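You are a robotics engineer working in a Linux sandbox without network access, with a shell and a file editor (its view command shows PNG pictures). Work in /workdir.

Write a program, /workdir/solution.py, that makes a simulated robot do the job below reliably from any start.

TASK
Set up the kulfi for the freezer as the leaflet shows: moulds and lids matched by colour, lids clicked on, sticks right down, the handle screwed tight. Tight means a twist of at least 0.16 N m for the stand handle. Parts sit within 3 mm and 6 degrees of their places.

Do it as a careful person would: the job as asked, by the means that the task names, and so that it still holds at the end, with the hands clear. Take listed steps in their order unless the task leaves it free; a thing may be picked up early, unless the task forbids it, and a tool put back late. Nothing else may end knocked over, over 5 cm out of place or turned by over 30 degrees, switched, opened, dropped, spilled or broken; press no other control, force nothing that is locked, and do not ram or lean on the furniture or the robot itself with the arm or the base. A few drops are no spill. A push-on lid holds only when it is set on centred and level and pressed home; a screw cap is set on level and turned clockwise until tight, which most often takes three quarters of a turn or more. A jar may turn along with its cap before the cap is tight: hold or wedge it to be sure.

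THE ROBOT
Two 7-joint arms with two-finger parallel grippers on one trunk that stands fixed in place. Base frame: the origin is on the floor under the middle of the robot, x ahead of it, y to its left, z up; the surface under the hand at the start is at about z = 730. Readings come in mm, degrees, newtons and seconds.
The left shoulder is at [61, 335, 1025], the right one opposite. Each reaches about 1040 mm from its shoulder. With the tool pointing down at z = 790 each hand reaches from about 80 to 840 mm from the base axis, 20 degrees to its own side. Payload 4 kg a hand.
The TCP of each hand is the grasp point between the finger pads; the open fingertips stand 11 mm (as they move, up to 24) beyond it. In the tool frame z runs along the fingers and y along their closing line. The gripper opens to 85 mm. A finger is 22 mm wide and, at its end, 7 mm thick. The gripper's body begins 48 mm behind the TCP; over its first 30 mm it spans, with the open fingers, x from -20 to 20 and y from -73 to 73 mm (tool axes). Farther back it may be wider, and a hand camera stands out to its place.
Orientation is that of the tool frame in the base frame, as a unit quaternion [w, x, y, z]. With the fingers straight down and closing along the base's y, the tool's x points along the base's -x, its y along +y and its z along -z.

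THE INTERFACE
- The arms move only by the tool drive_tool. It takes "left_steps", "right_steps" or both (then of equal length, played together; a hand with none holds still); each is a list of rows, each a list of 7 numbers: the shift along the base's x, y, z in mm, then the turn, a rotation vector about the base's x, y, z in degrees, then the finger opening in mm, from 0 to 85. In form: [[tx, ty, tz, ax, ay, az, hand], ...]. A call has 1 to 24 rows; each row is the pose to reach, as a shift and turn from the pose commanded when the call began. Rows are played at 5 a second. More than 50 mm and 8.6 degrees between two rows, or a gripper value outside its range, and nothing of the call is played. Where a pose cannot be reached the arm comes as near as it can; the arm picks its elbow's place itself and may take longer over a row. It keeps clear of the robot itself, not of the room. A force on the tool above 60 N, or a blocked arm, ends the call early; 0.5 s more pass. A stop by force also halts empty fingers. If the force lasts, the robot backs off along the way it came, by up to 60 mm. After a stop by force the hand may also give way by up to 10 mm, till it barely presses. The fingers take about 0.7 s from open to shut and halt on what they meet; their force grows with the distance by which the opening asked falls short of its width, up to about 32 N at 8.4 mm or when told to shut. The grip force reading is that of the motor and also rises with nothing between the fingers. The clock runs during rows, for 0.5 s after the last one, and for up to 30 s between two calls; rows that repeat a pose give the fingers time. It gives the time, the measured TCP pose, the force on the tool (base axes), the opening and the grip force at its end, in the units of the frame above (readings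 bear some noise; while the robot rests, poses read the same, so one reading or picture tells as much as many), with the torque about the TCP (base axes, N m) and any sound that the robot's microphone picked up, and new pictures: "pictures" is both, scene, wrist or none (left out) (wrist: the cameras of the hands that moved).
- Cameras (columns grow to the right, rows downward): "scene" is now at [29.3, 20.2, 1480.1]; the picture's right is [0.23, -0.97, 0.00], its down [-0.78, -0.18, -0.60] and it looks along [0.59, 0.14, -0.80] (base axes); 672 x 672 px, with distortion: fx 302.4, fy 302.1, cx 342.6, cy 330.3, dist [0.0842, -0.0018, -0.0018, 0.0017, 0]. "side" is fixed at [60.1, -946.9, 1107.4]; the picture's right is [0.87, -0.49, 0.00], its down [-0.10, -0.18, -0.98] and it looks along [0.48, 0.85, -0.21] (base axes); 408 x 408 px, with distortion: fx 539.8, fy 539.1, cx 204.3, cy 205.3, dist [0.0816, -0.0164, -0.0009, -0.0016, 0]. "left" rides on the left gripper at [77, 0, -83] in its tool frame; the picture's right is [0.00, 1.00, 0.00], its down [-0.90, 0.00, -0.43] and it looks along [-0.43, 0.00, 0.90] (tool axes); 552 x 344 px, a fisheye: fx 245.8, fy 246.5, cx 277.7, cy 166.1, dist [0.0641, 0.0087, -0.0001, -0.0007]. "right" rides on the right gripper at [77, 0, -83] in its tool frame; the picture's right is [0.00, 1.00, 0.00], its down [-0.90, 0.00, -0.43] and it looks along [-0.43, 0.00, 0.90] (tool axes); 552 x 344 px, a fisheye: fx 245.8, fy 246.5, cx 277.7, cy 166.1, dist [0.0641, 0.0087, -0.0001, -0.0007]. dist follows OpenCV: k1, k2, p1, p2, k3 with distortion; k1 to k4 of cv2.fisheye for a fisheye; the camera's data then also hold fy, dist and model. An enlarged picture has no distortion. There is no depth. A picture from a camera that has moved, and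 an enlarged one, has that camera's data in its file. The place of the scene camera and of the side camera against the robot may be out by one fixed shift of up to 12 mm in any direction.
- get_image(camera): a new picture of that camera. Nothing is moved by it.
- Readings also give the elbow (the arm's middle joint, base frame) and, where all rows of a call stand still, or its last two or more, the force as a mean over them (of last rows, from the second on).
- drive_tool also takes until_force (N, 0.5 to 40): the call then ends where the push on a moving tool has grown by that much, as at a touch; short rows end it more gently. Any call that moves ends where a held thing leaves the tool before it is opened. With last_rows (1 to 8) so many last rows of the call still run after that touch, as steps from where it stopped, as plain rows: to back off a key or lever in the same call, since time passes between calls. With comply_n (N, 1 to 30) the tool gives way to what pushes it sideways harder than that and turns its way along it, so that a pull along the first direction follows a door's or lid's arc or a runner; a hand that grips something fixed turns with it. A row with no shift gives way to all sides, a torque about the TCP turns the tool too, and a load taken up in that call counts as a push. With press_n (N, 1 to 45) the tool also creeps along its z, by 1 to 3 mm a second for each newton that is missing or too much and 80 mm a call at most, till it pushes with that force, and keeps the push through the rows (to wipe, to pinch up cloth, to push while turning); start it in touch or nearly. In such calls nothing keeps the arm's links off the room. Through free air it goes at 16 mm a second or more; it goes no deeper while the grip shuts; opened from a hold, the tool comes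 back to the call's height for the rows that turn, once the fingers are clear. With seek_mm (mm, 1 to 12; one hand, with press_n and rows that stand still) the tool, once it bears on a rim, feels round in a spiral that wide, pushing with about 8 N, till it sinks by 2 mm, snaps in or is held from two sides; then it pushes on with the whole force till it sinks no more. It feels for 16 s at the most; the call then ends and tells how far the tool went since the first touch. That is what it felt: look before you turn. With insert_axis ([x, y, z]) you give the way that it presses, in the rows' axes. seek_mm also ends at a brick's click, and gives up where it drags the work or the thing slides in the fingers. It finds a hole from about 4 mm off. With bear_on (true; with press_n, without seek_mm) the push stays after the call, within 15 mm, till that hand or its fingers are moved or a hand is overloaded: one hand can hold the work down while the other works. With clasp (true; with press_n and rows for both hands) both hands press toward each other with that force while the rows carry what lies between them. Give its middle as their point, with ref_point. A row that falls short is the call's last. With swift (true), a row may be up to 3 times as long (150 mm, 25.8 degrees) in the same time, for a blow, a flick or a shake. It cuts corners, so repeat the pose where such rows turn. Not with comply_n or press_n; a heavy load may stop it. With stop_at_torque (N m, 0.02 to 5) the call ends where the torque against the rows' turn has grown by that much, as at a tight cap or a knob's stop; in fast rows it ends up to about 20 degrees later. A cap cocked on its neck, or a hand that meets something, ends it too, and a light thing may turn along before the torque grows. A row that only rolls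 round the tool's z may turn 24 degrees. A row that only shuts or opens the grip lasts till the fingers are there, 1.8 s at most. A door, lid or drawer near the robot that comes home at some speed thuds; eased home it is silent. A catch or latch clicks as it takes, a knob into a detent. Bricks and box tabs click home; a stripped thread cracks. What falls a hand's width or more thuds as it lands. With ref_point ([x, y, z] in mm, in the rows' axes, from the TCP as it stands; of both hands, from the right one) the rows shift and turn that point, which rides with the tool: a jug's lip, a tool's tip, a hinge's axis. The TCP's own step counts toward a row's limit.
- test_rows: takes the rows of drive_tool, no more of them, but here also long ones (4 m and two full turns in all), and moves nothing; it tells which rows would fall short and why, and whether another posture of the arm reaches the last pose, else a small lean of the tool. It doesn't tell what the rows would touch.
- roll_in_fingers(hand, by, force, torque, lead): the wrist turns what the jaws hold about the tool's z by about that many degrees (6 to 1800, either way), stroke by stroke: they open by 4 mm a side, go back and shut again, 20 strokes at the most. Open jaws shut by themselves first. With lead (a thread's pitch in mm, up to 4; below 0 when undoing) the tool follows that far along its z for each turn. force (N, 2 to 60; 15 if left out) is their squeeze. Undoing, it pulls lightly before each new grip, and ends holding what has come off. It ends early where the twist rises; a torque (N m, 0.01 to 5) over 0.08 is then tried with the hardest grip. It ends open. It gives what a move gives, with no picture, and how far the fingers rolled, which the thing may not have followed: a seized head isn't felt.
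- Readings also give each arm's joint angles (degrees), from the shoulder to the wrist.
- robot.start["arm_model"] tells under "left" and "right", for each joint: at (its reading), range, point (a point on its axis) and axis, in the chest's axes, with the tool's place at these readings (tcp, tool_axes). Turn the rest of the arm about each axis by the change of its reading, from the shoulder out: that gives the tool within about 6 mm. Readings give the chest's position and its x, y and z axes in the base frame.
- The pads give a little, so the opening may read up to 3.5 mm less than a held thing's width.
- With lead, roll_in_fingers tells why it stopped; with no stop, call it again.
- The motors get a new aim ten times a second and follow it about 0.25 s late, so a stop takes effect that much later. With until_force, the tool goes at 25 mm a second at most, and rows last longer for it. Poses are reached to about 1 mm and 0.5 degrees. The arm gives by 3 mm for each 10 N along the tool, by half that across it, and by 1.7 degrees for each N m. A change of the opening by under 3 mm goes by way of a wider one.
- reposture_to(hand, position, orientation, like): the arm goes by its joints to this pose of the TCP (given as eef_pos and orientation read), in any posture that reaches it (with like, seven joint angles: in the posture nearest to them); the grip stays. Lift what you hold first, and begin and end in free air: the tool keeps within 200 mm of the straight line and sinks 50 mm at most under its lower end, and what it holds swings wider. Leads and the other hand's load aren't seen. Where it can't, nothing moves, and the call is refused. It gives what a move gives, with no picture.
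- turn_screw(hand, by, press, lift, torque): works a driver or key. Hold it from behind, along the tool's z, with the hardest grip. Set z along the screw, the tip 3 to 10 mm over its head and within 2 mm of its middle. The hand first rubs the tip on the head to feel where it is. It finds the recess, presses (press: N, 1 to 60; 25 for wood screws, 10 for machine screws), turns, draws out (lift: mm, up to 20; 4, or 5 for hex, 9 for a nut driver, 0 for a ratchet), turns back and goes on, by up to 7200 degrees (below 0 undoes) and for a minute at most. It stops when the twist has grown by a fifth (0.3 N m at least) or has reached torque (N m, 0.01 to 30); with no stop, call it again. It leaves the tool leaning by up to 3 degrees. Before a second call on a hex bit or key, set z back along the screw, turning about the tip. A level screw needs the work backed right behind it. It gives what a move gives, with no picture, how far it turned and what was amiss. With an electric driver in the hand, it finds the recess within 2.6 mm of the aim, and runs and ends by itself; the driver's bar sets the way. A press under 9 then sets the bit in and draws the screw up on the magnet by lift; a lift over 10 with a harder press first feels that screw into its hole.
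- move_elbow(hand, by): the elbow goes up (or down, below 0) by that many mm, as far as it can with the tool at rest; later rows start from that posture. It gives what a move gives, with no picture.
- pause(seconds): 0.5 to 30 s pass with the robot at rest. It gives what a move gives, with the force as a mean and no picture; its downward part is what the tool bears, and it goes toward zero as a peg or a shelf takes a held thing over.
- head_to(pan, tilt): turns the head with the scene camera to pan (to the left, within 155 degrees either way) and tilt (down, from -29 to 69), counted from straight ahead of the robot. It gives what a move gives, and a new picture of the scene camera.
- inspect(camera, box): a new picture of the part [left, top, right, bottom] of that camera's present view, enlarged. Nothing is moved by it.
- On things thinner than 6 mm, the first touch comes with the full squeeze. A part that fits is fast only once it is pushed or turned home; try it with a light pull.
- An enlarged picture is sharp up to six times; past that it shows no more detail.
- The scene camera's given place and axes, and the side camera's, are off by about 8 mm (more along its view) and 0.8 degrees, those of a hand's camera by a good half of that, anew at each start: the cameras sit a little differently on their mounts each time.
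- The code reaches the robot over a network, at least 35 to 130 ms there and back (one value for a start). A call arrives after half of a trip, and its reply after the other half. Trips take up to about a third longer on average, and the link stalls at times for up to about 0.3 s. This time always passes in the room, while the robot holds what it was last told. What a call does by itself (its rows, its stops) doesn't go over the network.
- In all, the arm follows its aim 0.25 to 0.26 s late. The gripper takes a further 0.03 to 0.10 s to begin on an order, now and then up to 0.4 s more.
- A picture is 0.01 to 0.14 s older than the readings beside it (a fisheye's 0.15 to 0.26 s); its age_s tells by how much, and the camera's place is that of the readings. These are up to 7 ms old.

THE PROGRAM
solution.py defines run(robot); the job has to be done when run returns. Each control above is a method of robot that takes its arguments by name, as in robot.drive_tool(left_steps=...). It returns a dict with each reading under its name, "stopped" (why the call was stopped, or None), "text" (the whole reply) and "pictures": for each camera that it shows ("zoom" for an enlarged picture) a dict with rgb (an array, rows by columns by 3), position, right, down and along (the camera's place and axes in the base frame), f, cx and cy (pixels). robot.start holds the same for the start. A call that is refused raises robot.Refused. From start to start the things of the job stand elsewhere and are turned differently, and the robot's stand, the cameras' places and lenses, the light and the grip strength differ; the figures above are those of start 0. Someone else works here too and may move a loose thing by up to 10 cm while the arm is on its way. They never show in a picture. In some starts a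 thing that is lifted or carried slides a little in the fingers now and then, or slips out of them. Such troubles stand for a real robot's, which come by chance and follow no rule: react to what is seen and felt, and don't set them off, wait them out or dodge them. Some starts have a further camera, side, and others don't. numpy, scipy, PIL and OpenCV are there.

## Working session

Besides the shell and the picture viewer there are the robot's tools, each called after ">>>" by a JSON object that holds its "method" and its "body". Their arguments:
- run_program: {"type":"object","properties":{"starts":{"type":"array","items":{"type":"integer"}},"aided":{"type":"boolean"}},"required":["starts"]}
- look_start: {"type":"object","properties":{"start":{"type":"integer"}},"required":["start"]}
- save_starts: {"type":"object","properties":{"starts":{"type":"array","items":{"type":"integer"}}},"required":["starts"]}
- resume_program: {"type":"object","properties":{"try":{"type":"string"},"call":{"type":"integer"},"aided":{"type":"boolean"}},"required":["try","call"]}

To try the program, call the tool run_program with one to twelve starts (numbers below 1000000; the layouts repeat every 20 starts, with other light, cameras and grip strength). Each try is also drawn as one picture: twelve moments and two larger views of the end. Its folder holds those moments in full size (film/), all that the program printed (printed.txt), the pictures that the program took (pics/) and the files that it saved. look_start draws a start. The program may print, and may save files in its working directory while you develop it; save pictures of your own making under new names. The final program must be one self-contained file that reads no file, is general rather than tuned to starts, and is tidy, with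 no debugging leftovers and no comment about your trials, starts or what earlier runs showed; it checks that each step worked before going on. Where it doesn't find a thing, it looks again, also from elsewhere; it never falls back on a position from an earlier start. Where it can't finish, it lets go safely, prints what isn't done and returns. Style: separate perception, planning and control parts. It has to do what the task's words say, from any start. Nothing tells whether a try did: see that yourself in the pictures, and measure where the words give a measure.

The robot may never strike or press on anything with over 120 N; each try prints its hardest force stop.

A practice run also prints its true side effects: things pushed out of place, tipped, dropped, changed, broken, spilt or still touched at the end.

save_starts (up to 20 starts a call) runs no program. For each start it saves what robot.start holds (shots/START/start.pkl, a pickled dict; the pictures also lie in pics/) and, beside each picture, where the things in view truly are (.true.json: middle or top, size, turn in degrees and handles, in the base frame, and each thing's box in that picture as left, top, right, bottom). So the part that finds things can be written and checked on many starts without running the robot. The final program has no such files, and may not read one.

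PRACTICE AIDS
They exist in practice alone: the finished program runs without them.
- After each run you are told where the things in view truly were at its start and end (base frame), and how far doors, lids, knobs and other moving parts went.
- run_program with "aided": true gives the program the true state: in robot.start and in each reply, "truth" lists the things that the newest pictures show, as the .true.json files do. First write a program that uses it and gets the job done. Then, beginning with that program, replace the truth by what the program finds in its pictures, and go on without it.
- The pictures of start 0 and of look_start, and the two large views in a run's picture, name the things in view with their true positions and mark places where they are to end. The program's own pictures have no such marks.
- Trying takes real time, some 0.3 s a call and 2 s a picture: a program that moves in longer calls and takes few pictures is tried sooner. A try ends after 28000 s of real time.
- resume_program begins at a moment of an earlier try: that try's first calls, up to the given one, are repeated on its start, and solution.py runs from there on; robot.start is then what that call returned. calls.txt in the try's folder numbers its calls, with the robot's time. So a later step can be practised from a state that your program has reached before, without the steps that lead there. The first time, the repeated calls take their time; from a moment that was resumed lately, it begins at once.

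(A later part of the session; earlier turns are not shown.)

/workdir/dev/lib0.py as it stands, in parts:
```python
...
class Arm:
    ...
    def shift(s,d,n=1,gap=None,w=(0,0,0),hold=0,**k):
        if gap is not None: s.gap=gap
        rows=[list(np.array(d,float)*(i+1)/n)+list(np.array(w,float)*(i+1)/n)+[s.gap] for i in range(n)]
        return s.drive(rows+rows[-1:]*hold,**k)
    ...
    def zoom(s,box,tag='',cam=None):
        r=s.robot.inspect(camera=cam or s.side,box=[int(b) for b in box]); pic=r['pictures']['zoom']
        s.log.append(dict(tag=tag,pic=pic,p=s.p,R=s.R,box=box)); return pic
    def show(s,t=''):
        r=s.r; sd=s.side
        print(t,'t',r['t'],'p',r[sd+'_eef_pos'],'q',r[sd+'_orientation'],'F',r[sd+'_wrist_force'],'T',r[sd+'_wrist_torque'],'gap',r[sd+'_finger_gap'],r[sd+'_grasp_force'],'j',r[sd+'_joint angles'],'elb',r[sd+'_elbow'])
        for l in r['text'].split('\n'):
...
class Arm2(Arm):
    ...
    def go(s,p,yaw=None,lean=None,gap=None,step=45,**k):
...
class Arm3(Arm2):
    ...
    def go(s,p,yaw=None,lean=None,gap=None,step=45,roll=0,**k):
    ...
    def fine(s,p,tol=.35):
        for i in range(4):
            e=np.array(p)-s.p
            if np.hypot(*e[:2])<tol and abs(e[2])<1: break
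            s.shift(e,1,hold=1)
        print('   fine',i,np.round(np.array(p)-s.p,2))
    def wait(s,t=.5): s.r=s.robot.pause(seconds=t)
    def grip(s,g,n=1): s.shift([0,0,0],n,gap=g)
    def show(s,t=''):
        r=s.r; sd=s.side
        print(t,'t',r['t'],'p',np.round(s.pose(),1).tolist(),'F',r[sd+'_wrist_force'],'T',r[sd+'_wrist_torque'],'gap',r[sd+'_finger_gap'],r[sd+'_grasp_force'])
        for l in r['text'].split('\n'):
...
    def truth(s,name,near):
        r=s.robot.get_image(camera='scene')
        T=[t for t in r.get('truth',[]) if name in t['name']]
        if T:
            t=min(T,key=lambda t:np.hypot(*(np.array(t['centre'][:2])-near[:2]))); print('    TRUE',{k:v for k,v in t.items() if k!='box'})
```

```bash
cd /workdir; ls; ls dev runs; cat dev/lib0.py; cat dev/core0.py
```

```text
dev
pics
runs
shots
solution.py
start0
dev:
__pycache__
cal0.py
cal1.py
cal2.py
cal3.py
core0.py
dims.py
lib0.py
m0.npy
mont.py
src
t1.py
v

runs:
002_start0
003_start0
004_start0
005_start0
006_start0
007_start0
008_start0
009_start0
010_start0
011_start0
012_start0
013_start0
import numpy as np, cv2, pickle
from scipy.spatial.transform import Rotation as Rot
def quatR(q): return Rot.from_quat([q[1],q[2],q[3],q[0]]).as_matrix()
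def toolR(yaw,lean=0):
    return Rot.from_euler('z',yaw,degrees=True).as_matrix()@Rot.from_euler('y',-lean,degrees=True).as_matrix()@np.diag([1,-1,-1.])
def project(pic,P):
    P=np.atleast_2d(P)-pic['position']
    x,y,z=P@pic['right'],P@pic['down'],P@pic['along']
    m=pic.get('model')
    fy=pic.get('fy',pic['f'])
    if m=='fisheye':
        r=np.hypot(x,y); th=np.arctan2(r,z); k=pic['dist']
        d=th*(1+k[0]*th**2+k[1]*th**4+k[2]*th**6+k[3]*th**8)/np.maximum(r,1e-9)
        u,v=x*d,y*d
    else:
        u,v=x/z,y/z
        if m=='radial':
            k1,k2,p1,p2,k3=pic['dist']; r2=u*u+v*v; g=1+k1*r2+k2*r2**2+k3*r2**3
            u,v=u*g+2*p1*u*v+p2*(r2+2*u*u), v*g+p1*(r2+2*v*v)+2*p2*u*v
    return np.c_[pic['f']*u+pic['cx'],fy*v+pic['cy']]
class Arm:
    def __init__(s,robot,side):
        s.robot=robot; s.side=side; s.r=robot.start; s.gap=min(85,s.r[side+'_finger_gap']); s.log=[]
    @property
    def p(s): return np.array(s.r[s.side+'_eef_pos'])
    @property
    def R(s): return quatR(s.r[s.side+'_orientation'])
    @property
    def F(s): return np.array(s.r[s.side+'_wrist_force'])
    def drive(s,rows,**k):
        s.r=s.robot.drive_tool(**{s.side+'_steps':[[float(x) for x in r] for r in rows]},**k)
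        pass
        return s.r
    def move(s,p,R=None,gap=None,step=45,**k):
        if gap is not None: s.gap=gap
        while True:
            d=np.array(p)-s.p
            w=Rot.from_matrix((s.R if R is None else R)@s.R.T).as_rotvec(degrees=True)
            n=int(max(1,np.ceil(np.linalg.norm(d)/step),np.ceil(np.linalg.norm(w)/8)))
            rows=[list(d*(i+1)/n)+list(w*(i+1)/n)+[s.gap] for i in range(n)]
            if n<=23:
                return s.drive(rows+rows[-1:],**k)
            s.drive(rows[:23])
    def shift(s,d,n=1,gap=None,w=(0,0,0),hold=0,**k):
        if gap is not None: s.gap=gap
        rows=[list(np.array(d,float)*(i+1)/n)+list(np.array(w,float)*(i+1)/n)+[s.gap] for i in range(n)]
        return s.drive(rows+rows[-1:]*hold,**k)
    def snap(s,tag=''):
        r=s.robot.get_image(camera=s.side); pic=r['pictures'][s.side]
        s.log.append(dict(tag=tag,pic=pic,p=s.p,R=s.R)); return pic
    def zoom(s,box,tag='',cam=None):
        r=s.robot.inspect(camera=cam or s.side,box=[int(b) for b in box]); pic=r['pictures']['zoom']
        s.log.append(dict(tag=tag,pic=pic,p=s.p,R=s.R,box=box)); return pic
    def show(s,t=''):
        r=s.r; sd=s.side
        print(t,'t',r['t'],'p',r[sd+'_eef_pos'],'q',r[sd+'_orientation'],'F',r[sd+'_wrist_force'],'T',r[sd+'_wrist_torque'],'gap',r[sd+'_finger_gap'],r[sd+'_grasp_force'],'j',r[sd+'_joint angles'],'elb',r[sd+'_elbow'])
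        for l in r['text'].split('\n'):
            if not l.startswith(('t:','left_','right_','chest','head pan')): print('    >>',l.replace('the commanded pose now lies on the row\'s line, as far along as the tool got','')[:200])
    def dump(s,name='log.pkl'): pickle.dump(s.log,open(name,'wb'))

class Arm2(Arm):
    """yaw/lean interpolation with unwrapped yaw"""
    def __init__(s,robot,side):
        super().__init__(robot,side)
        R=s.R; y=np.degrees(np.arctan2(R[0,1],-R[1,1]))
        if side=='left' and y>150: y-=360
        if side=='right' and y<-150: y+=360
        s.yaw=y; s.lean=np.degrees(np.arctan2(R[2,0],-R[2,2]))
    def go(s,p,yaw=None,lean=None,gap=None,step=45,**k):
        if gap is not None: s.gap=gap
        yaw=s.yaw if yaw is None else yaw; lean=s.lean if lean is None else lean
        p=np.array(p,float); p0=s.p
        n=int(max(1,np.ceil(np.linalg.norm(p-p0)/step),np.ceil(np.hypot(yaw-s.yaw,lean-s.lean)/7.5)))
        way=[(p0+(p-p0)*t,toolR(s.yaw+(yaw-s.yaw)*t,s.lean+(lean-s.lean)*t)) for t in np.arange(1,n+1)/n]
        way+=way[-1:]
        while way:
            part,way=way[:18],way[18:]
            s.drive([list(q-s.p)+list(Rot.from_matrix(R@s.R.T).as_rotvec(degrees=True))+[s.gap] for q,R in part],**k)
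        s.yaw,s.lean=yaw,lean
        return s.r
    def campic(s):
        R=s.R; c=dict(f=245.8,fy=246.5,cx=277.7,cy=166.1,dist=[0.0641,0.0087,-0.0001,-0.0007],model='fisheye')
        return dict(c,position=s.p+R@[77,0,-83],right=R[:,1],down=R@[-.9025,0,-.4307],along=R@[-.4307,0,.9025])
    def zoomat(s,C,rad,tag=''):
        pic=s.campic(); C=np.array(C,float)
        uv=project(pic,C)[0]; h=246*rad/np.linalg.norm(C-pic['position'])
        box=np.r_[np.maximum(uv-h,0),np.minimum(uv+h,[551,343])]
        return s.zoom(box,tag)
    def lookat(s,C,yaw,lean,dist,off=0):
        R=toolR(yaw,lean); a=np.radians(25.5-off)
        return s.go(np.array(C)-dist*(R@[-np.sin(a),0,np.cos(a)])-R@[77,0,-83],yaw,lean)

def axesR(yaw,lean,roll=0):
    return Rot.from_euler('ZYX',[yaw,-lean,roll],degrees=True).as_matrix()@np.diag([1,-1,-1.])
class Arm3(Arm2):
    def pose(s):
        y,p,r=Rot.from_matrix(s.R@np.diag([1,-1,-1.])).as_euler('ZYX',degrees=True)
        return np.r_[s.p,s.yaw+(y-s.yaw+180)%360-180,-p,r]
    def go(s,p,yaw=None,lean=None,gap=None,step=45,roll=0,**k):
        if gap is not None: s.gap=gap
        T=np.r_[p,s.yaw if yaw is None else yaw,s.lean if lean is None else lean,roll]
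        for _ in range(6):
            A=s.pose(); d=T-A
            n=int(max(1,np.ceil(np.linalg.norm(d[:3])/step),np.ceil(np.linalg.norm(d[3:])/7.5)))
            way=[A+d*t for t in np.arange(1,n+1)/n][:18]
            s.drive([list(q[:3]-s.p)+list(Rot.from_matrix(axesR(*q[3:])@s.R.T).as_rotvec(degrees=True))+[s.gap] for q in way+way[-1:]],**k)
            s.yaw,s.lean=way[-1][3:5]
            if n<=18 or s.r['stopped']: break
        return s.r
    def fine(s,p,tol=.35):
        for i in range(4):
            e=np.array(p)-s.p
            if np.hypot(*e[:2])<tol and abs(e[2])<1: break
            s.shift(e,1,hold=1)
        print('   fine',i,np.round(np.array(p)-s.p,2))
    def wait(s,t=.5): s.r=s.robot.pause(seconds=t)
    def grip(s,g,n=1): s.shift([0,0,0],n,gap=g)
    def show(s,t=''):
        r=s.r; sd=s.side
        print(t,'t',r['t'],'p',np.round(s.pose(),1).tolist(),'F',r[sd+'_wrist_force'],'T',r[sd+'_wrist_torque'],'gap',r[sd+'_finger_gap'],r[sd+'_grasp_force'])
        for l in r['text'].split('\n'):
            if not l.startswith(('t:','left_','right_','chest','head pan')) and 'joints allow' not in l: print('    >>',l.replace('the commanded pose now lies on the row\'s line, as far along as the tool got','')[:200])
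    def truth(s,name,near):
        r=s.robot.get_image(camera='scene')
        T=[t for t in r.get('truth',[]) if name in t['name']]
        if T:
            t=min(T,key=lambda t:np.hypot(*(np.array(t['centre'][:2])-near[:2]))); print('    TRUE',{k:v for k,v in t.items() if k!='box'})
import numpy as np, cv2, json
from scipy.spatial.transform import Rotation as Rot
from scipy.optimize import least_squares
from lib0 import project as _project
def load(path):
    d=json.load(open(path[:-4]+'.json'))
    d={k:(np.array(v) if isinstance(v,list) else v) for k,v in d.items()}
    d['rgb']=cv2.imread(path)[:,:,::-1].copy(); return d
def corrected(pic,m):
    A=np.array([pic['right'],pic['down'],pic['along']])
    B=Rot.from_rotvec(m[3:],degrees=True).as_matrix().T@A
    return dict(pic,position=pic['position']+m[:3]@A,right=B[0],down=B[1],along=B[2])
project=_project
def chroma(rgb,c):
    r,g,b=np.moveaxis(rgb.astype(np.float32),-1,0); s=r+g+b+20
    if c=='pink': return (r+b-2*g)/s
    if c=='green': return (2*g-r-b)/s
    if c=='orange': return np.minimum(r-b,2.5*(g-b))/s
    if c=='white': return np.log(s)*0.5
def outline(prof,eye,step=2.0):
    """returns i,t,theta, tangent, outward"""
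    prof=np.array(prof,float); n=len(prof)
    d=np.roll(prof,-1,0)-prof; N=np.c_[d[:,1],-d[:,0]]/np.maximum(np.linalg.norm(d,axis=1),1e-9)[:,None]
    rho,phi=np.hypot(*eye[:2]),np.arctan2(eye[1],eye[0]); out=[]
    for i in range(n):
        r,z=prof[i]; a,b=N[i-1],N[i]
        if r>0 and a[0]*b[1]-a[1]*b[0]>0:
            th=np.linspace(0,2*np.pi,max(12,int(2*np.pi*r/step)),endpoint=False)
            e=np.c_[rho*np.cos(th-phi)-r,np.full(len(th),eye[2]-z)]
            th=th[(e@a>0)!=(e@b>0)]; m=a+b
            for t in th: out.append([i,0,t,-np.sin(t),np.cos(t),0,m[0]*np.cos(t),m[0]*np.sin(t),m[1]])
        if b[0]>1e-6:
            c=(r-b[1]*(eye[2]-z)/b[0])/max(rho,1e-9)
            if abs(c)<1:
                k=max(1,int(np.linalg.norm(d[i])/step))
                for t in (phi+np.arccos(c),phi-np.arccos(c)):
                    for s in (np.arange(k)+.5)/k: out.append([i,s,t,d[i,0]*np.cos(t),d[i,0]*np.sin(t),d[i,1],b[0]*np.cos(t),b[0]*np.sin(t),b[1]])
    return np.array(out)
def pts(prof,o):
    prof=np.array(prof,float); i=o[:,0].astype(int)
    rz=prof[i]*(1-o[:,1:2])+prof[(i+1)%len(prof)]*o[:,1:2]
    return np.c_[rz[:,0]*np.cos(o[:,2]),rz[:,0]*np.sin(o[:,2]),rz[:,1]]
def normals(pic,P,T,O):
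    uv=project(pic,P); t=project(pic,P+.01*T)-uv; n=np.c_[t[:,1],-t[:,0]]; n/=np.linalg.norm(n,axis=1)[:,None]+1e-12
    s=np.sign(((project(pic,P+.01*O)-uv)*n).sum(1)); return uv,n*s[:,None]
def samp(im,xy): return cv2.remap(im,xy[...,0].astype(np.float32),xy[...,1].astype(np.float32),cv2.INTER_LINEAR,borderMode=cv2.BORDER_REPLICATE)
def edges(pic,c,uv,n,w,thr=.1):
    rgb=pic['rgb'].astype(np.float32); ch=cv2.GaussianBlur(chroma(rgb,c),(0,0),.8)
    s=np.arange(-w-2,w+2.01,.5); v=samp(ch,uv[:,None]+n[:,None]*s[None,:,None])
    g=v[:,:-8]-v[:,8:]; s=s[4:-4]; k=g.argmax(1); st=g.max(1); e=s[k]
    q=np.arange(-3,3.01,.5)
    for _ in range(2):
        col=samp(rgb,uv[:,None]+n[:,None]*(e[:,None]+q)[...,None])
        a,b=col[:,:2].mean(1),col[:,-2:].mean(1); d=a-b
        f=((col-b[:,None])*d[:,None]).sum(2)/((d*d).sum(1)[:,None]+1e-6)
        e=e+np.clip((f.mean(1)-.5)*6.5,-1,1)
    H,W=ch.shape; xy=uv+n*e[:,None]
    ok=(st>thr)&(xy>4).all(1)&(xy[:,0]<W-5)&(xy[:,1]<H-5)
    return xy,ok
```

```bash
cd /workdir; cat solution.py; cat dev/cal3.py; cat dev/mont.py; cat runs/013_start0/printed.txt | head -60; tail -30 runs/012_start0/calls.txt
```

```text
import sys; sys.path.insert(0,'/workdir/dev')
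from lib0 import *
def run(robot):
    L=Arm3(robot,'left'); L.gap=0
    for k in range(3):
        L.r=robot.roll_in_fingers(hand='left',by=270,force=30,torque=0.25,lead=1.25); L.show('roll'); L.truth('stand',L.p)
        L.wait(); L.zoom([200,80,360,300])
    L.grip(0); L.shift([0,0,15],5,hold=2); L.show('pull'); L.truth('stand',L.p); L.shift([0,0,-25],5,until_force=3); L.grip(50); L.shift([0,0,60],2)
import sys,glob; sys.path.insert(0,'/workdir/dev')
from core0 import *
np.set_printoptions(suppress=True,linewidth=200)
Z=sorted(glob.glob("/workdir/runs/005_start0/pics/*_zoom.png"))
pics=[load(Z[i]) for i in (1,3,5,7,9,14,15,16,17)]
cols=['green','orange','pink']*2
x=np.r_[np.load('/workdir/dev/m0.npy'),0,0,0,0]
def prof(x): return [(x[12],-x[14]),(x[11],-x[14]),(x[11],0),(x[13],0)]
def cen(x,k): a=np.radians(x[8]+60*k); return np.array([x[6]+x[9]*np.cos(a),x[7]+x[9]*np.sin(a),x[10]])
def cp(p,x):
    q=corrected(p,x[:6]); s=p['f']/245.8
    q.update(f=p['f']*(1+x[17]/100),fy=p['f']*(1+x[18]/100),cx=p['cx']+x[15]+s*x[19],cy=p['cy']+x[16]+s*x[20]); return q
for free in ([*range(15)],[*range(17)],[*range(19)],[*range(15),19,20],[*range(21)]):
  x[15:]=0
  for w in (6,3,2):
    obs=[]
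    for p in pics:
        q=cp(p,x)
        for k in range(6):
            o=outline(prof(x),q['position']-cen(x,k)); P=pts(prof(x),o)+cen(x,k)
            uv,n=normals(q,P,o[:,3:6],o[:,6:9]); xy,ok=edges(q,cols[k],uv,n,w)
            obs.append((p,k,o[ok],xy[ok],n[ok]))
    def res(y):
        z=x.copy(); z[free]=y
        return np.concatenate([((project(cp(p,z),pts(prof(z),o)+cen(z,k))-xy)*n).sum(1) for p,k,o,xy,n in obs])
    r=least_squares(res,x[free],loss='cauchy',f_scale=w/4); x[free]=r.x
  print(len(r.fun),np.median(abs(r.fun)).round(3),np.round(x,2))
for j,p in enumerate(pics):
    ob=obs[6*j:6*j+6]; C=np.r_[x[6:8],x[10]]
    def rs(d): return np.concatenate([((project(cp(p,x),Rot.from_rotvec(d[3:],degrees=True).apply(pts(prof(x),o)+cen(x,k)-C)+C+d[:3])-xy)*n).sum(1) for p,k,o,xy,n in ob])
    r=least_squares(rs,np.zeros(6),loss='cauchy',f_scale=.5); print(j,np.round(r.x,2),np.median(abs(r.fun)).round(3),p['f'],p['cx'],p['cy'])
import cv2, numpy as np, sys
def mont(paths, out, cols, crop=None, scale=1):
    ims=[]
    for p in paths:
        im=cv2.imread(p)
        if crop: im=im[crop[1]:crop[3],crop[0]:crop[2]]
        im=cv2.resize(im,None,fx=scale,fy=scale,interpolation=cv2.INTER_CUBIC)
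        cv2.putText(im,p[-28:],(3,14),0,0.45,(0,255,255),1)
        ims.append(im)
    h=max(i.shape[0] for i in ims); w=max(i.shape[1] for i in ims)
    rows=(len(ims)+cols-1)//cols
    M=np.zeros((rows*h,cols*w,3),np.uint8)
    for k,i in enumerate(ims):
        M[k//cols*h:k//cols*h+i.shape[0],k%cols*w:k%cols*w+i.shape[1]]=i
    cv2.imwrite(out,M)
if __name__=='__main__':
    mont(sys.argv[4:],sys.argv[1],int(sys.argv[2]),None,float(sys.argv[3]))
roll t 144.6 p [721.3, 146.1, 908.1, -105.2, 0.1, -0.2] F [-0.5, 0.7, 0.3] T [0.01, 0.04, 0.07] gap 45.5 0.0
    >> fingers rolled: 270.0
    >> strokes: 3
    TRUE {'name': 'kulfi stand', 'centre': [721.0, 145.0, 764.0], 'size': [180.0, 180.0, 68.0], 'yaw': 5.0, 'tilt': 0, 'foot_top_z': [730.0, 798.0]}
roll t 177.3 p [720.2, 145.2, 907.8, -15.2, -0.1, -0.4] F [0.4, -0.3, -0.3] T [0.01, 0.03, 0.0] gap 45.5 0.1
    >> fingers rolled: 270.0
    >> strokes: 3
    TRUE {'name': 'kulfi stand', 'centre': [719.0, 145.0, 764.0], 'size': [180.0, 180.0, 68.0], 'yaw': 4.0, 'tilt': 0, 'foot_top_z': [730.0, 798.0]}
roll t 200.4 p [718.9, 145.8, 908.3, -105.3, 0.2, -0.5] F [-0.3, -0.3, -0.1] T [-0.01, -0.01, 0.04] gap 45.5 0.0
    >> fingers rolled: 270.0
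    >> strokes: 3
    TRUE {'name': 'kulfi stand', 'centre': [718.0, 146.0, 764.0], 'size': [180.0, 180.0, 68.0], 'yaw': 3.0, 'tilt': 0, 'foot_top_z': [730.0, 798.0]}
pull t 205.0 p [719.0, 145.9, 922.2, -105.3, 0.3, -0.5] F [0.5, 0.4, -4.0] T [-0.08, 0.03, -0.01] gap 30.5 31.5
    TRUE {'name': 'kulfi stand', 'centre': [719.0, 145.0, 778.0], 'size': [180.0, 180.0, 68.0], 'yaw': 3.0, 'tilt': 0, 'foot_top_z': [744.0, 813.0]}
63 91.5 s drive_tool
64 92.8 s drive_tool
65 92.9 s get_image
66 94.8 s drive_tool
67 94.8 s get_image
68 95.9 s drive_tool
69 96.9 s drive_tool
70 98.1 s drive_tool
71 98.2 s get_image
72 99.8 s drive_tool
73 101.0 s drive_tool
74 102.1 s drive_tool
75 103.1 s drive_tool
76 104.1 s drive_tool
77 105.1 s drive_tool
78 106.5 s drive_tool
79 107.7 s drive_tool
80 109.3 s drive_tool
81 110.4 s pause
82 110.5 s inspect
83 112.5 s drive_tool
84 114.0 s drive_tool
85 115.0 s drive_tool
86 116.0 s drive_tool
87 117.0 s drive_tool
88 118.0 s drive_tool
89 119.1 s pause
90 119.2 s inspect
91 121.3 s drive_tool
92 123.1 s drive_tool
```

View /workdir/start0/pics/000_scene.png

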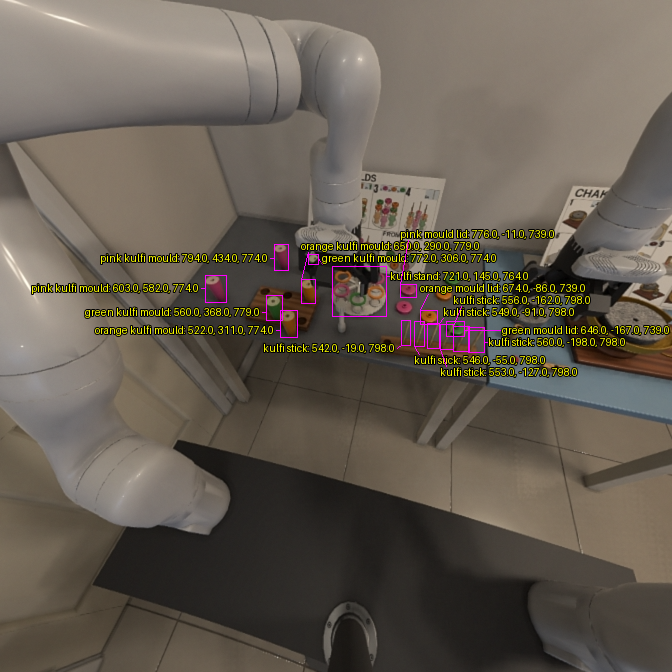

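```bash
cd /workdir; for d in runs/*; do echo $d $(ls $d/pics/*.png 2>/dev/null | wc -l); done; ls runs/002_start0/pics | grep png | tr '\n' ' '; ls dev/v; ls shots/1 shots/1/pics
cat > solution.py <<'E'
import sys; sys.path.insert(0,'/workdir/dev')
from lib0 import *
def run(robot):
    L=Arm3(robot,'left'); L.gap=0
    L.show('start')
    for k in range(5):
        L.r=robot.roll_in_fingers(hand='left',by=540,force=30,torque=0.25,lead=1.25); L.show('roll'); L.truth('stand',L.p)
        L.wait(); L.zoom([200,80,360,300])
E
```

```text
runs/002_start0 16
runs/003_start0 20
runs/004_start0 21
runs/005_start0 22
runs/006_start0 9
runs/007_start0 5
runs/008_start0 7
runs/009_start0 4
runs/010_start0 7
runs/011_start0 7
runs/012_start0 7
runs/013_start0 7
000_left.png 000_right.png 000_scene.png 000_side.png 001_left.png 001_scene.png 002_zoom.png 003_zoom.png 004_zoom.png 005_zoom.png 006_zoom.png 007_zoom.png 008_zoom.png 009_zoom.png 010_zoom.png 011_zoom.png a.png
b.png
shots/1:
pics
start.pkl

shots/1/pics:
000_left.json
000_left.png
000_left.true.json
000_right.json
000_right.png
000_right.true.json
000_scene.json
000_scene.png
000_scene.true.json
000_side.json
000_side.png
000_side.true.json
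```

>>> {"method": "resume_program", "body": {"try": "012_start0", "call": 92, "aided": true}}

```text
start 0: the program ran to its end; ended at 399 s after 20 calls; force stops 0; side effects: none; picture: runs/014_start0/film.png
truly, at the start (base frame, mm): kulfi stand middle [721.0, 145.0, 764.0], turned 9.0 degrees; green kulfi mould middle [772.0, 306.0, 774.0], turned -155.0 degrees; kulfi stick middle [542.0, -19.0, 798.0], turned -84.0 degrees; orange kulfi mould middle [522.0, 311.0, 774.0], turned 8.0 degrees; kulfi stick middle [546.0, -55.0, 798.0], turned -84.0 degrees; pink kulfi mould middle [603.0, 582.0, 774.0], turned 21.0 degrees; kulfi stick middle [549.0, -91.0, 798.0], turned -84.0 degrees; green kulfi mould middle [560.0, 368.0, 779.0], turned -90.0 degrees; kulfi stick middle [553.0, -127.0, 798.0], turned -84.0 degrees; orange kulfi mould middle [650.0, 290.0, 779.0], turned -90.0 degrees; kulfi stick middle [556.0, -162.0, 798.0], turned -84.0 degrees; pink kulfi mould middle [794.0, 434.0, 774.0], turned -21.0 degrees; kulfi stick middle [560.0, -198.0, 798.0], turned -84.0 degrees; green mould lid middle [646.0, -167.0, 739.0], turned -171.0 degrees; orange mould lid middle [674.0, -86.0, 739.0], turned 165.0 degrees; pink mould lid middle [776.0, -11.0, 739.0], turned -37.0 degrees
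truly, at the end (base frame, mm): kulfi stand middle [709.0, 164.0, 764.0], turned 172.0 degrees; green kulfi mould middle [772.0, 306.0, 774.0], turned -155.0 degrees; kulfi stick middle [671.0, 114.0, 822.0], turned 79.0 degrees; orange kulfi mould middle [522.0, 311.0, 774.0], turned 8.0 degrees; kulfi stick middle [546.0, -56.0, 798.0], turned -84.0 degrees; pink kulfi mould middle [603.0, 582.0, 774.0], turned 21.0 degrees; kulfi stick middle [549.0, -92.0, 798.0], turned -84.0 degrees; green kulfi mould middle [560.0, 368.0, 779.0], turned -90.0 degrees; kulfi stick middle [553.0, -128.0, 798.0], turned -84.0 degrees; orange kulfi mould middle [671.0, 114.0, 779.0], turned 75.0 degrees; kulfi stick middle [556.0, -163.0, 798.0], turned -84.0 degrees; pink kulfi mould middle [794.0, 434.0, 774.0], turned -21.0 degrees; kulfi stick middle [560.0, -199.0, 798.0], turned -84.0 degrees; green mould lid middle [646.0, -167.0, 739.0], turned -171.0 degrees; orange mould lid middle [671.0, 114.0, 823.0], turned -30.0 degrees; pink mould lid middle [776.0, -11.0, 739.0], turned -37.0 degrees
start t 123.1 p [721.4, 144.6, 908.5, -15.1, 0.0, -0.1] F [1.0, -0.4, 5.8] T [0.15, 0.23, -0.02] gap 30.8 31.9
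roll t 170.8 p [720.9, 146.8, 907.7, -15.2, -0.3, -0.5] F [-0.5, 0.7, 0.3] T [0.01, 0.04, 0.07] gap 45.5 0.0
    >> fingers rolled: 540.0
    >> strokes: 5
    TRUE {'name': 'kulfi stand', 'centre': [721.0, 146.0, 764.0], 'size': [180.0, 180.0, 68.0], 'yaw': 3.0, 'tilt': 0, 'foot_top_z': [730.0, 798.0]}
roll t 219.8 p [718.8, 149.0, 908.4, -16.0, -0.2, -1.1] F [0.4, -0.3, -0.3] T [0.01, 0.03, 0.0] gap 45.9 0.0
    >> fingers rolled: 540.0
    >> strokes: 5
    TRUE {'name': 'kulfi stand', 'centre': [719.0, 149.0, 764.0], 'size': [180.0, 180.0, 68.0], 'yaw': 1.0, 'tilt': 0, 'foot_top_z': [730.0, 798.0]}
roll t 271.8 p [718.6, 152.7, 910.2, -15.4, -0.2, -2.1] F [-0.3, -0.1, -0.1] T [-0.01, 0.04, -0.01] gap 45.9 0.1
    >> fingers rolled: 540.0
    >> strokes: 5
    TRUE {'name': 'kulfi stand', 'centre': [715.0, 153.0, 764.0], 'size': [180.0, 180.0, 68.0], 'yaw': -179.0, 'tilt': 0, 'foot_top_z': [730.0, 798.0]}
roll t 339.2 p [712.8, 161.2, 914.4, -32.2, 0.9, -2.8] F [-0.5, -0.2, -0.9] T [0.01, 0.0, 0.0] gap 46.9 0.0
    >> fingers rolled: 540.0
    >> strokes: 7
    TRUE {'name': 'kulfi stand', 'centre': [708.0, 163.0, 764.0], 'size': [180.0, 180.0, 68.0], 'yaw': -9.0, 'tilt': 0, 'foot_top_z': [730.0, 798.0]}
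roll t 397.6 p [707.3, 167.5, 917.4, -31.5, 1.6, -3.2] F [0.5, -0.4, -0.4] T [0.0, 0.0, 0.04] gap 47.3 0.0
    >> fingers rolled: 540.0
    >> strokes: 5
    TRUE {'name': 'kulfi stand', 'centre': [709.0, 164.0, 764.0], 'size': [180.0, 180.0, 68.0], 'yaw': 172.0, 'tilt': 0, 'foot_top_z': [730.0, 798.0]}
```

```bash
cd /workdir; tail -22 runs/014_start0/calls.txt
cat > solution.py <<'E'
import sys; sys.path.insert(0,'/workdir/dev')
from lib0 import *
def run(robot):
    L=Arm3(robot,'left'); L.gap=46
    L.show('start')
    L.go([715,153,903],-15,0); L.fine([715,153,903]); L.grip(0); L.wait(); L.show('grip')
    for thr in (0.05,0.1,0.15,0.2):
        L.shift([0,0,0],8,w=[0,0,-16],stop_at_torque=thr); L.show('turn %.2f'%thr); L.truth('stand',L.p)
        L.wait(1); L.show('  rest')
        L.grip(46); L.go([715,153,903],-15,0); L.grip(0)
    for pn in (8,15):
      for thr in (0.25,0.35):
        L.shift([0,0,0],8,press_n=pn); L.show('press %d'%pn)
        L.shift([0,0,0],8,w=[0,0,-16],stop_at_torque=thr,press_n=pn); L.show('turn %.2f'%thr); L.truth('stand',L.p)
        L.wait(1); L.show('  rest')
        L.grip(46); L.go([715,153,903],-15,0); L.grip(0)
    L.grip(46); L.wait(); L.zoom([200,80,360,300])
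E
```

```text
91 121.3 s drive_tool
92 123.1 s drive_tool
93 170.8 s roll_in_fingers
94 170.9 s get_image
95 172.0 s pause
96 172.1 s inspect
97 219.8 s roll_in_fingers
98 219.9 s get_image
99 221.0 s pause
100 221.1 s inspect
101 271.8 s roll_in_fingers
102 271.9 s get_image
103 273.0 s pause
104 273.1 s inspect
105 339.2 s roll_in_fingers
106 339.3 s get_image
107 340.4 s pause
108 340.5 s inspect
109 397.6 s roll_in_fingers
110 397.7 s get_image
111 398.8 s pause
112 398.9 s inspect
```

>>> {"method": "resume_program", "body": {"try": "014_start0", "call": 104, "aided": true}}

```text
start 0: the program ran to its end; ended at 343 s after 62 calls; force stops 0; side effects: none; picture: runs/015_start0/film.png
truly, at the start (base frame, mm): kulfi stand middle [721.0, 145.0, 764.0], turned 9.0 degrees; green kulfi mould middle [772.0, 306.0, 774.0], turned -155.0 degrees; kulfi stick middle [542.0, -19.0, 798.0], turned -84.0 degrees; orange kulfi mould middle [522.0, 311.0, 774.0], turned 8.0 degrees; kulfi stick middle [546.0, -55.0, 798.0], turned -84.0 degrees; pink kulfi mould middle [603.0, 582.0, 774.0], turned 21.0 degrees; kulfi stick middle [549.0, -91.0, 798.0], turned -84.0 degrees; green kulfi mould middle [560.0, 368.0, 779.0], turned -90.0 degrees; kulfi stick middle [553.0, -127.0, 798.0], turned -84.0 degrees; orange kulfi mould middle [650.0, 290.0, 779.0], turned -90.0 degrees; kulfi stick middle [556.0, -162.0, 798.0], turned -84.0 degrees; pink kulfi mould middle [794.0, 434.0, 774.0], turned -21.0 degrees; kulfi stick middle [560.0, -198.0, 798.0], turned -84.0 degrees; green mould lid middle [646.0, -167.0, 739.0], turned -171.0 degrees; orange mould lid middle [674.0, -86.0, 739.0], turned 165.0 degrees; pink mould lid middle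 [776.0, -11.0, 739.0], turned -37.0 degrees
truly, at the end (base frame, mm): kulfi stand middle [716.0, 152.0, 764.0], turned 165.0 degrees; green kulfi mould middle [772.0, 306.0, 774.0], turned -155.0 degrees; kulfi stick middle [671.0, 108.0, 822.0], turned 70.0 degrees; orange kulfi mould middle [522.0, 311.0, 774.0], turned 8.0 degrees; kulfi stick middle [546.0, -56.0, 798.0], turned -84.0 degrees; pink kulfi mould middle [603.0, 582.0, 774.0], turned 21.0 degrees; kulfi stick middle [549.0, -92.0, 798.0], turned -84.0 degrees; green kulfi mould middle [560.0, 368.0, 779.0], turned -90.0 degrees; kulfi stick middle [553.0, -128.0, 798.0], turned -84.0 degrees; orange kulfi mould middle [671.0, 108.0, 779.0], turned 67.0 degrees; kulfi stick middle [556.0, -163.0, 798.0], turned -84.0 degrees; pink kulfi mould middle [794.0, 434.0, 774.0], turned -21.0 degrees; kulfi stick middle [560.0, -199.0, 798.0], turned -84.0 degrees; green mould lid middle [646.0, -167.0, 739.0], turned -171.0 degrees; orange mould lid middle [671.0, 108.0, 823.0], turned -38.0 degrees; pink mould lid middle [776.0, -11.0, 739.0], turned -37.0 degrees
[-0.3, -1.0, -0.7] T [-0.01, 0.02, -0.2] gap 32.0 30.9
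press 8 t 309.2 p [715.1, 152.5, 903.5, -14.8, -0.0, 0.1] F [-1.4, -0.2, 7.6] T [0.02, 0.17, 0.04] gap 31.4 31.6
turn 0.25 t 310.2 p [715.0, 152.4, 903.6, -15.9, -0.0, 0.2] F [0.2, -0.1, 0.7] T [-0.01, 0.01, -0.12] gap 31.4 31.9
    >> stopped in row 2 (left hand): the torque grew by the amount asked; the commanded pose is now the measured one
    TRUE {'name': 'kulfi stand', 'centre': [715.0, 152.0, 764.0], 'size': [180.0, 180.0, 68.0], 'yaw': 164.0, 'tilt': 0, 'foot_top_z': [730.0, 798.0]}
  rest t 311.9 p [715.0, 152.4, 903.6, -15.9, -0.0, 0.2] F [0.4, 0.6, -0.2] T [0.01, 0.01, -0.09] gap 31.4 31.8
press 8 t 318.1 p [714.5, 152.3, 903.1, -14.9, 0.1, 0.1] F [-2.0, 0.3, 9.3] T [0.09, 0.21, -0.02] gap 31.6 31.4
turn 0.35 t 319.4 p [714.9, 152.2, 903.1, -18.6, 0.3, 0.1] F [0.1, 0.1, 0.3] T [-0.04, -0.13, -0.04] gap 31.6 31.4
    >> stopped in row 3 (left hand): the torque grew by the amount asked; the commanded pose is now the measured one
    TRUE {'name': 'kulfi stand', 'centre': [716.0, 152.0, 764.0], 'size': [180.0, 180.0, 68.0], 'yaw': 164.0, 'tilt': 0, 'foot_top_z': [730.0, 798.0]}
  rest t 321.1 p [714.8, 152.2, 903.1, -18.6, 0.3, 0.1] F [-0.7, -0.5, 0.7] T [-0.01, -0.08, -0.02] gap 31.6 31.5
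press 15 t 326.5 p [714.9, 152.3, 902.3, -15.1, 0.1, -0.2] F [-2.7, -1.8, 14.5] T [0.09, 0.23, 0.03] gap 31.5 32.0
turn 0.25 t 327.5 p [715.3, 152.4, 902.3, -15.1, 0.4, -0.1] F [0.4, -1.4, 0.2] T [-0.03, -0.07, -0.02] gap 31.5 32.0
    >> stopped in row 2 (left hand): the torque grew by the amount asked; the commanded pose is now the measured one
    TRUE {'name': 'kulfi stand', 'centre': [716.0, 152.0, 764.0], 'size': [180.0, 180.0, 68.0], 'yaw': 164.0, 'tilt': 0, 'foot_top_z': [730.0, 798.0]}
  rest t 329.2 p [715.2, 152.3, 902.3, -15.1, 0.4, -0.1] F [0.2, -1.1, -0.4] T [0.02, -0.13, -0.04] gap 31.5 32.1
press 15 t 334.6 p [714.9, 152.5, 902.7, -15.1, -0.1, -0.0] F [-2.2, -0.2, 14.9] T [0.04, 0.23, 0.01] gap 31.6 31.7
turn 0.35 t 335.6 p [714.7, 152.5, 902.6, -15.5, 0.3, -0.2] F [0.1, 0.2, -0.7] T [-0.08, 0.02, -0.07] gap 31.6 32.1
    >> stopped in row 3 (left hand): the torque grew by the amount asked; the commanded pose is now the measured one
    TRUE {'name': 'kulfi stand', 'centre': [716.0, 152.0, 764.0], 'size': [180.0, 180.0, 68.0], 'yaw': 165.0, 'tilt': 0, 'foot_top_z': [730.0, 798.0]}
  rest t 337.3 p [714.7, 152.5, 902.6, -15.5, 0.3, -0.2] F [-1.1, 0.4, 0.1] T [-0.04, 0.02, -0.11] gap 31.6 31.8
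```

```bash
cd /workdir; cut -c1-260 runs/015_start0/printed.txt | grep -v "^$" | head -5
```

```text
start t 273.1 p [718.6, 152.6, 910.3, -15.4, -0.2, -2.1] F [0.0, 0.2, -0.1] T [0.0, 0.01, 0.01] gap 46.1 0.1
    >> 2.29 times; it has an f, cx and cy of its own
   fine 3 [ 0.3 -0.5 -0.1]
grip t 280.5 p [714.6, 152.8, 903.4, -15.1, 0.1, -0.1] F [-1.3, -2.9, 0.5] T [-0.04, 0.01, 0.01] gap 31.0 31.6
turn 0.05 t 281.6 p [715.7, 155.4, 903.2, -17.8, 0.1, 0.1] F [-0.4, -0.1, -0.1] T [0.02, 0.01, -0.14] gap 31.0 31.5
```

```bash
cd /workdir; cut -c1-200 runs/015_start0/printed.txt | sed -n 4,24p
```

```text
grip t 280.5 p [714.6, 152.8, 903.4, -15.1, 0.1, -0.1] F [-1.3, -2.9, 0.5] T [-0.04, 0.01, 0.01] gap 31.0 31.6
turn 0.05 t 281.6 p [715.7, 155.4, 903.2, -17.8, 0.1, 0.1] F [-0.4, -0.1, -0.1] T [0.02, 0.01, -0.14] gap 31.0 31.5
    >> stopped in row 3 (left hand): the torque grew by the amount asked; the commanded pose is now the measured one
    TRUE {'name': 'kulfi stand', 'centre': [716.0, 155.0, 764.0], 'size': [180.0, 180.0, 68.0], 'yaw': 178.0, 'tilt': 0, 'foot_top_z': [730.0, 798.0]}
  rest t 283.3 p [715.7, 155.4, 903.2, -17.8, 0.1, 0.1] F [0.8, 1.4, 0.1] T [0.0, -0.05, -0.14] gap 31.0 31.9
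turn 0.10 t 287.8 p [714.8, 151.5, 903.2, -18.1, 0.1, -0.2] F [0.3, 0.3, 1.4] T [0.0, 0.05, -0.16] gap 31.1 31.6
    >> stopped in row 3 (left hand): the torque grew by the amount asked; the commanded pose is now the measured one
    TRUE {'name': 'kulfi stand', 'centre': [715.0, 151.0, 764.0], 'size': [180.0, 180.0, 68.0], 'yaw': 175.0, 'tilt': 0, 'foot_top_z': [730.0, 798.0]}
  rest t 289.5 p [714.9, 151.6, 903.2, -18.1, 0.1, -0.2] F [-1.6, -0.9, -0.4] T [-0.03, 0.03, -0.13] gap 31.1 31.6
turn 0.15 t 294.5 p [714.4, 153.3, 902.8, -23.0, -0.0, 0.2] F [-0.1, 0.4, -1.0] T [0.03, -0.01, -0.07] gap 31.5 31.7
    >> stopped in row 5 (left hand): the torque grew by the amount asked; the commanded pose is now the measured one
    TRUE {'name': 'kulfi stand', 'centre': [715.0, 153.0, 764.0], 'size': [180.0, 180.0, 68.0], 'yaw': 167.0, 'tilt': 0, 'foot_top_z': [730.0, 798.0]}
  rest t 296.2 p [714.4, 153.3, 902.8, -22.8, -0.0, 0.2] F [0.1, 0.4, 0.2] T [0.0, -0.01, -0.1] gap 31.5 31.8
turn 0.20 t 301.7 p [715.1, 152.4, 903.4, -19.9, -0.1, 0.1] F [0.5, -0.2, 0.7] T [0.01, -0.02, -0.2] gap 32.0 31.0
    >> stopped in row 3 (left hand): the torque grew by the amount asked; the commanded pose is now the measured one
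    TRUE {'name': 'kulfi stand', 'centre': [715.0, 152.0, 764.0], 'size': [180.0, 180.0, 68.0], 'yaw': 163.0, 'tilt': 0, 'foot_top_z': [730.0, 798.0]}
  rest t 303.4 p [715.1, 152.4, 903.4, -19.9, -0.1, 0.1] F [-0.3, -1.0, -0.7] T [-0.01, 0.02, -0.2] gap 32.0 30.9
press 8 t 309.2 p [715.1, 152.5, 903.5, -14.8, -0.0, 0.1] F [-1.4, -0.2, 7.6] T [0.02, 0.17, 0.04] gap 31.4 31.6
turn 0.25 t 310.2 p [715.0, 152.4, 903.6, -15.9, -0.0, 0.2] F [0.2, -0.1, 0.7] T [-0.01, 0.01, -0.12] gap 31.4 31.9
    >> stopped in row 2 (left hand): the torque grew by the amount asked; the commanded pose is now the measured one
    TRUE {'name': 'kulfi stand', 'centre': [715.0, 152.0, 764.0], 'size': [180.0, 180.0, 68.0], 'yaw': 164.0, 'tilt': 0, 'foot_top_z': [730.0, 798.0]}
```

```bash
cd /workdir; cat > solution.py <<'E'
import sys; sys.path.insert(0,'/workdir/dev')
from lib0 import *
def run(robot):
    L=Arm3(robot,'left'); L.gap=46
    L.go([715,153,903],-15,0); L.fine([715,153,903]); L.grip(0); L.wait(); L.show('grip')
    for a in (-1,-1,-2,-4,-8,4,4,-4,-4,-8):
        L.shift([0,0,0],2,w=[0,0,a],hold=3); L.show('turn %d'%a); L.truth('stand',L.p)
    for dz in (-4,-4,-4):
        L.shift([0,0,dz],2,hold=3); L.show('down')
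        for a in (-2,-2,-4):
            L.shift([0,0,0],2,w=[0,0,a],hold=3); L.show('turn %d'%a); L.truth('stand',L.p)
    L.grip(46); L.wait(); L.zoom([200,80,360,300])
E
```

```text
(no output)
```

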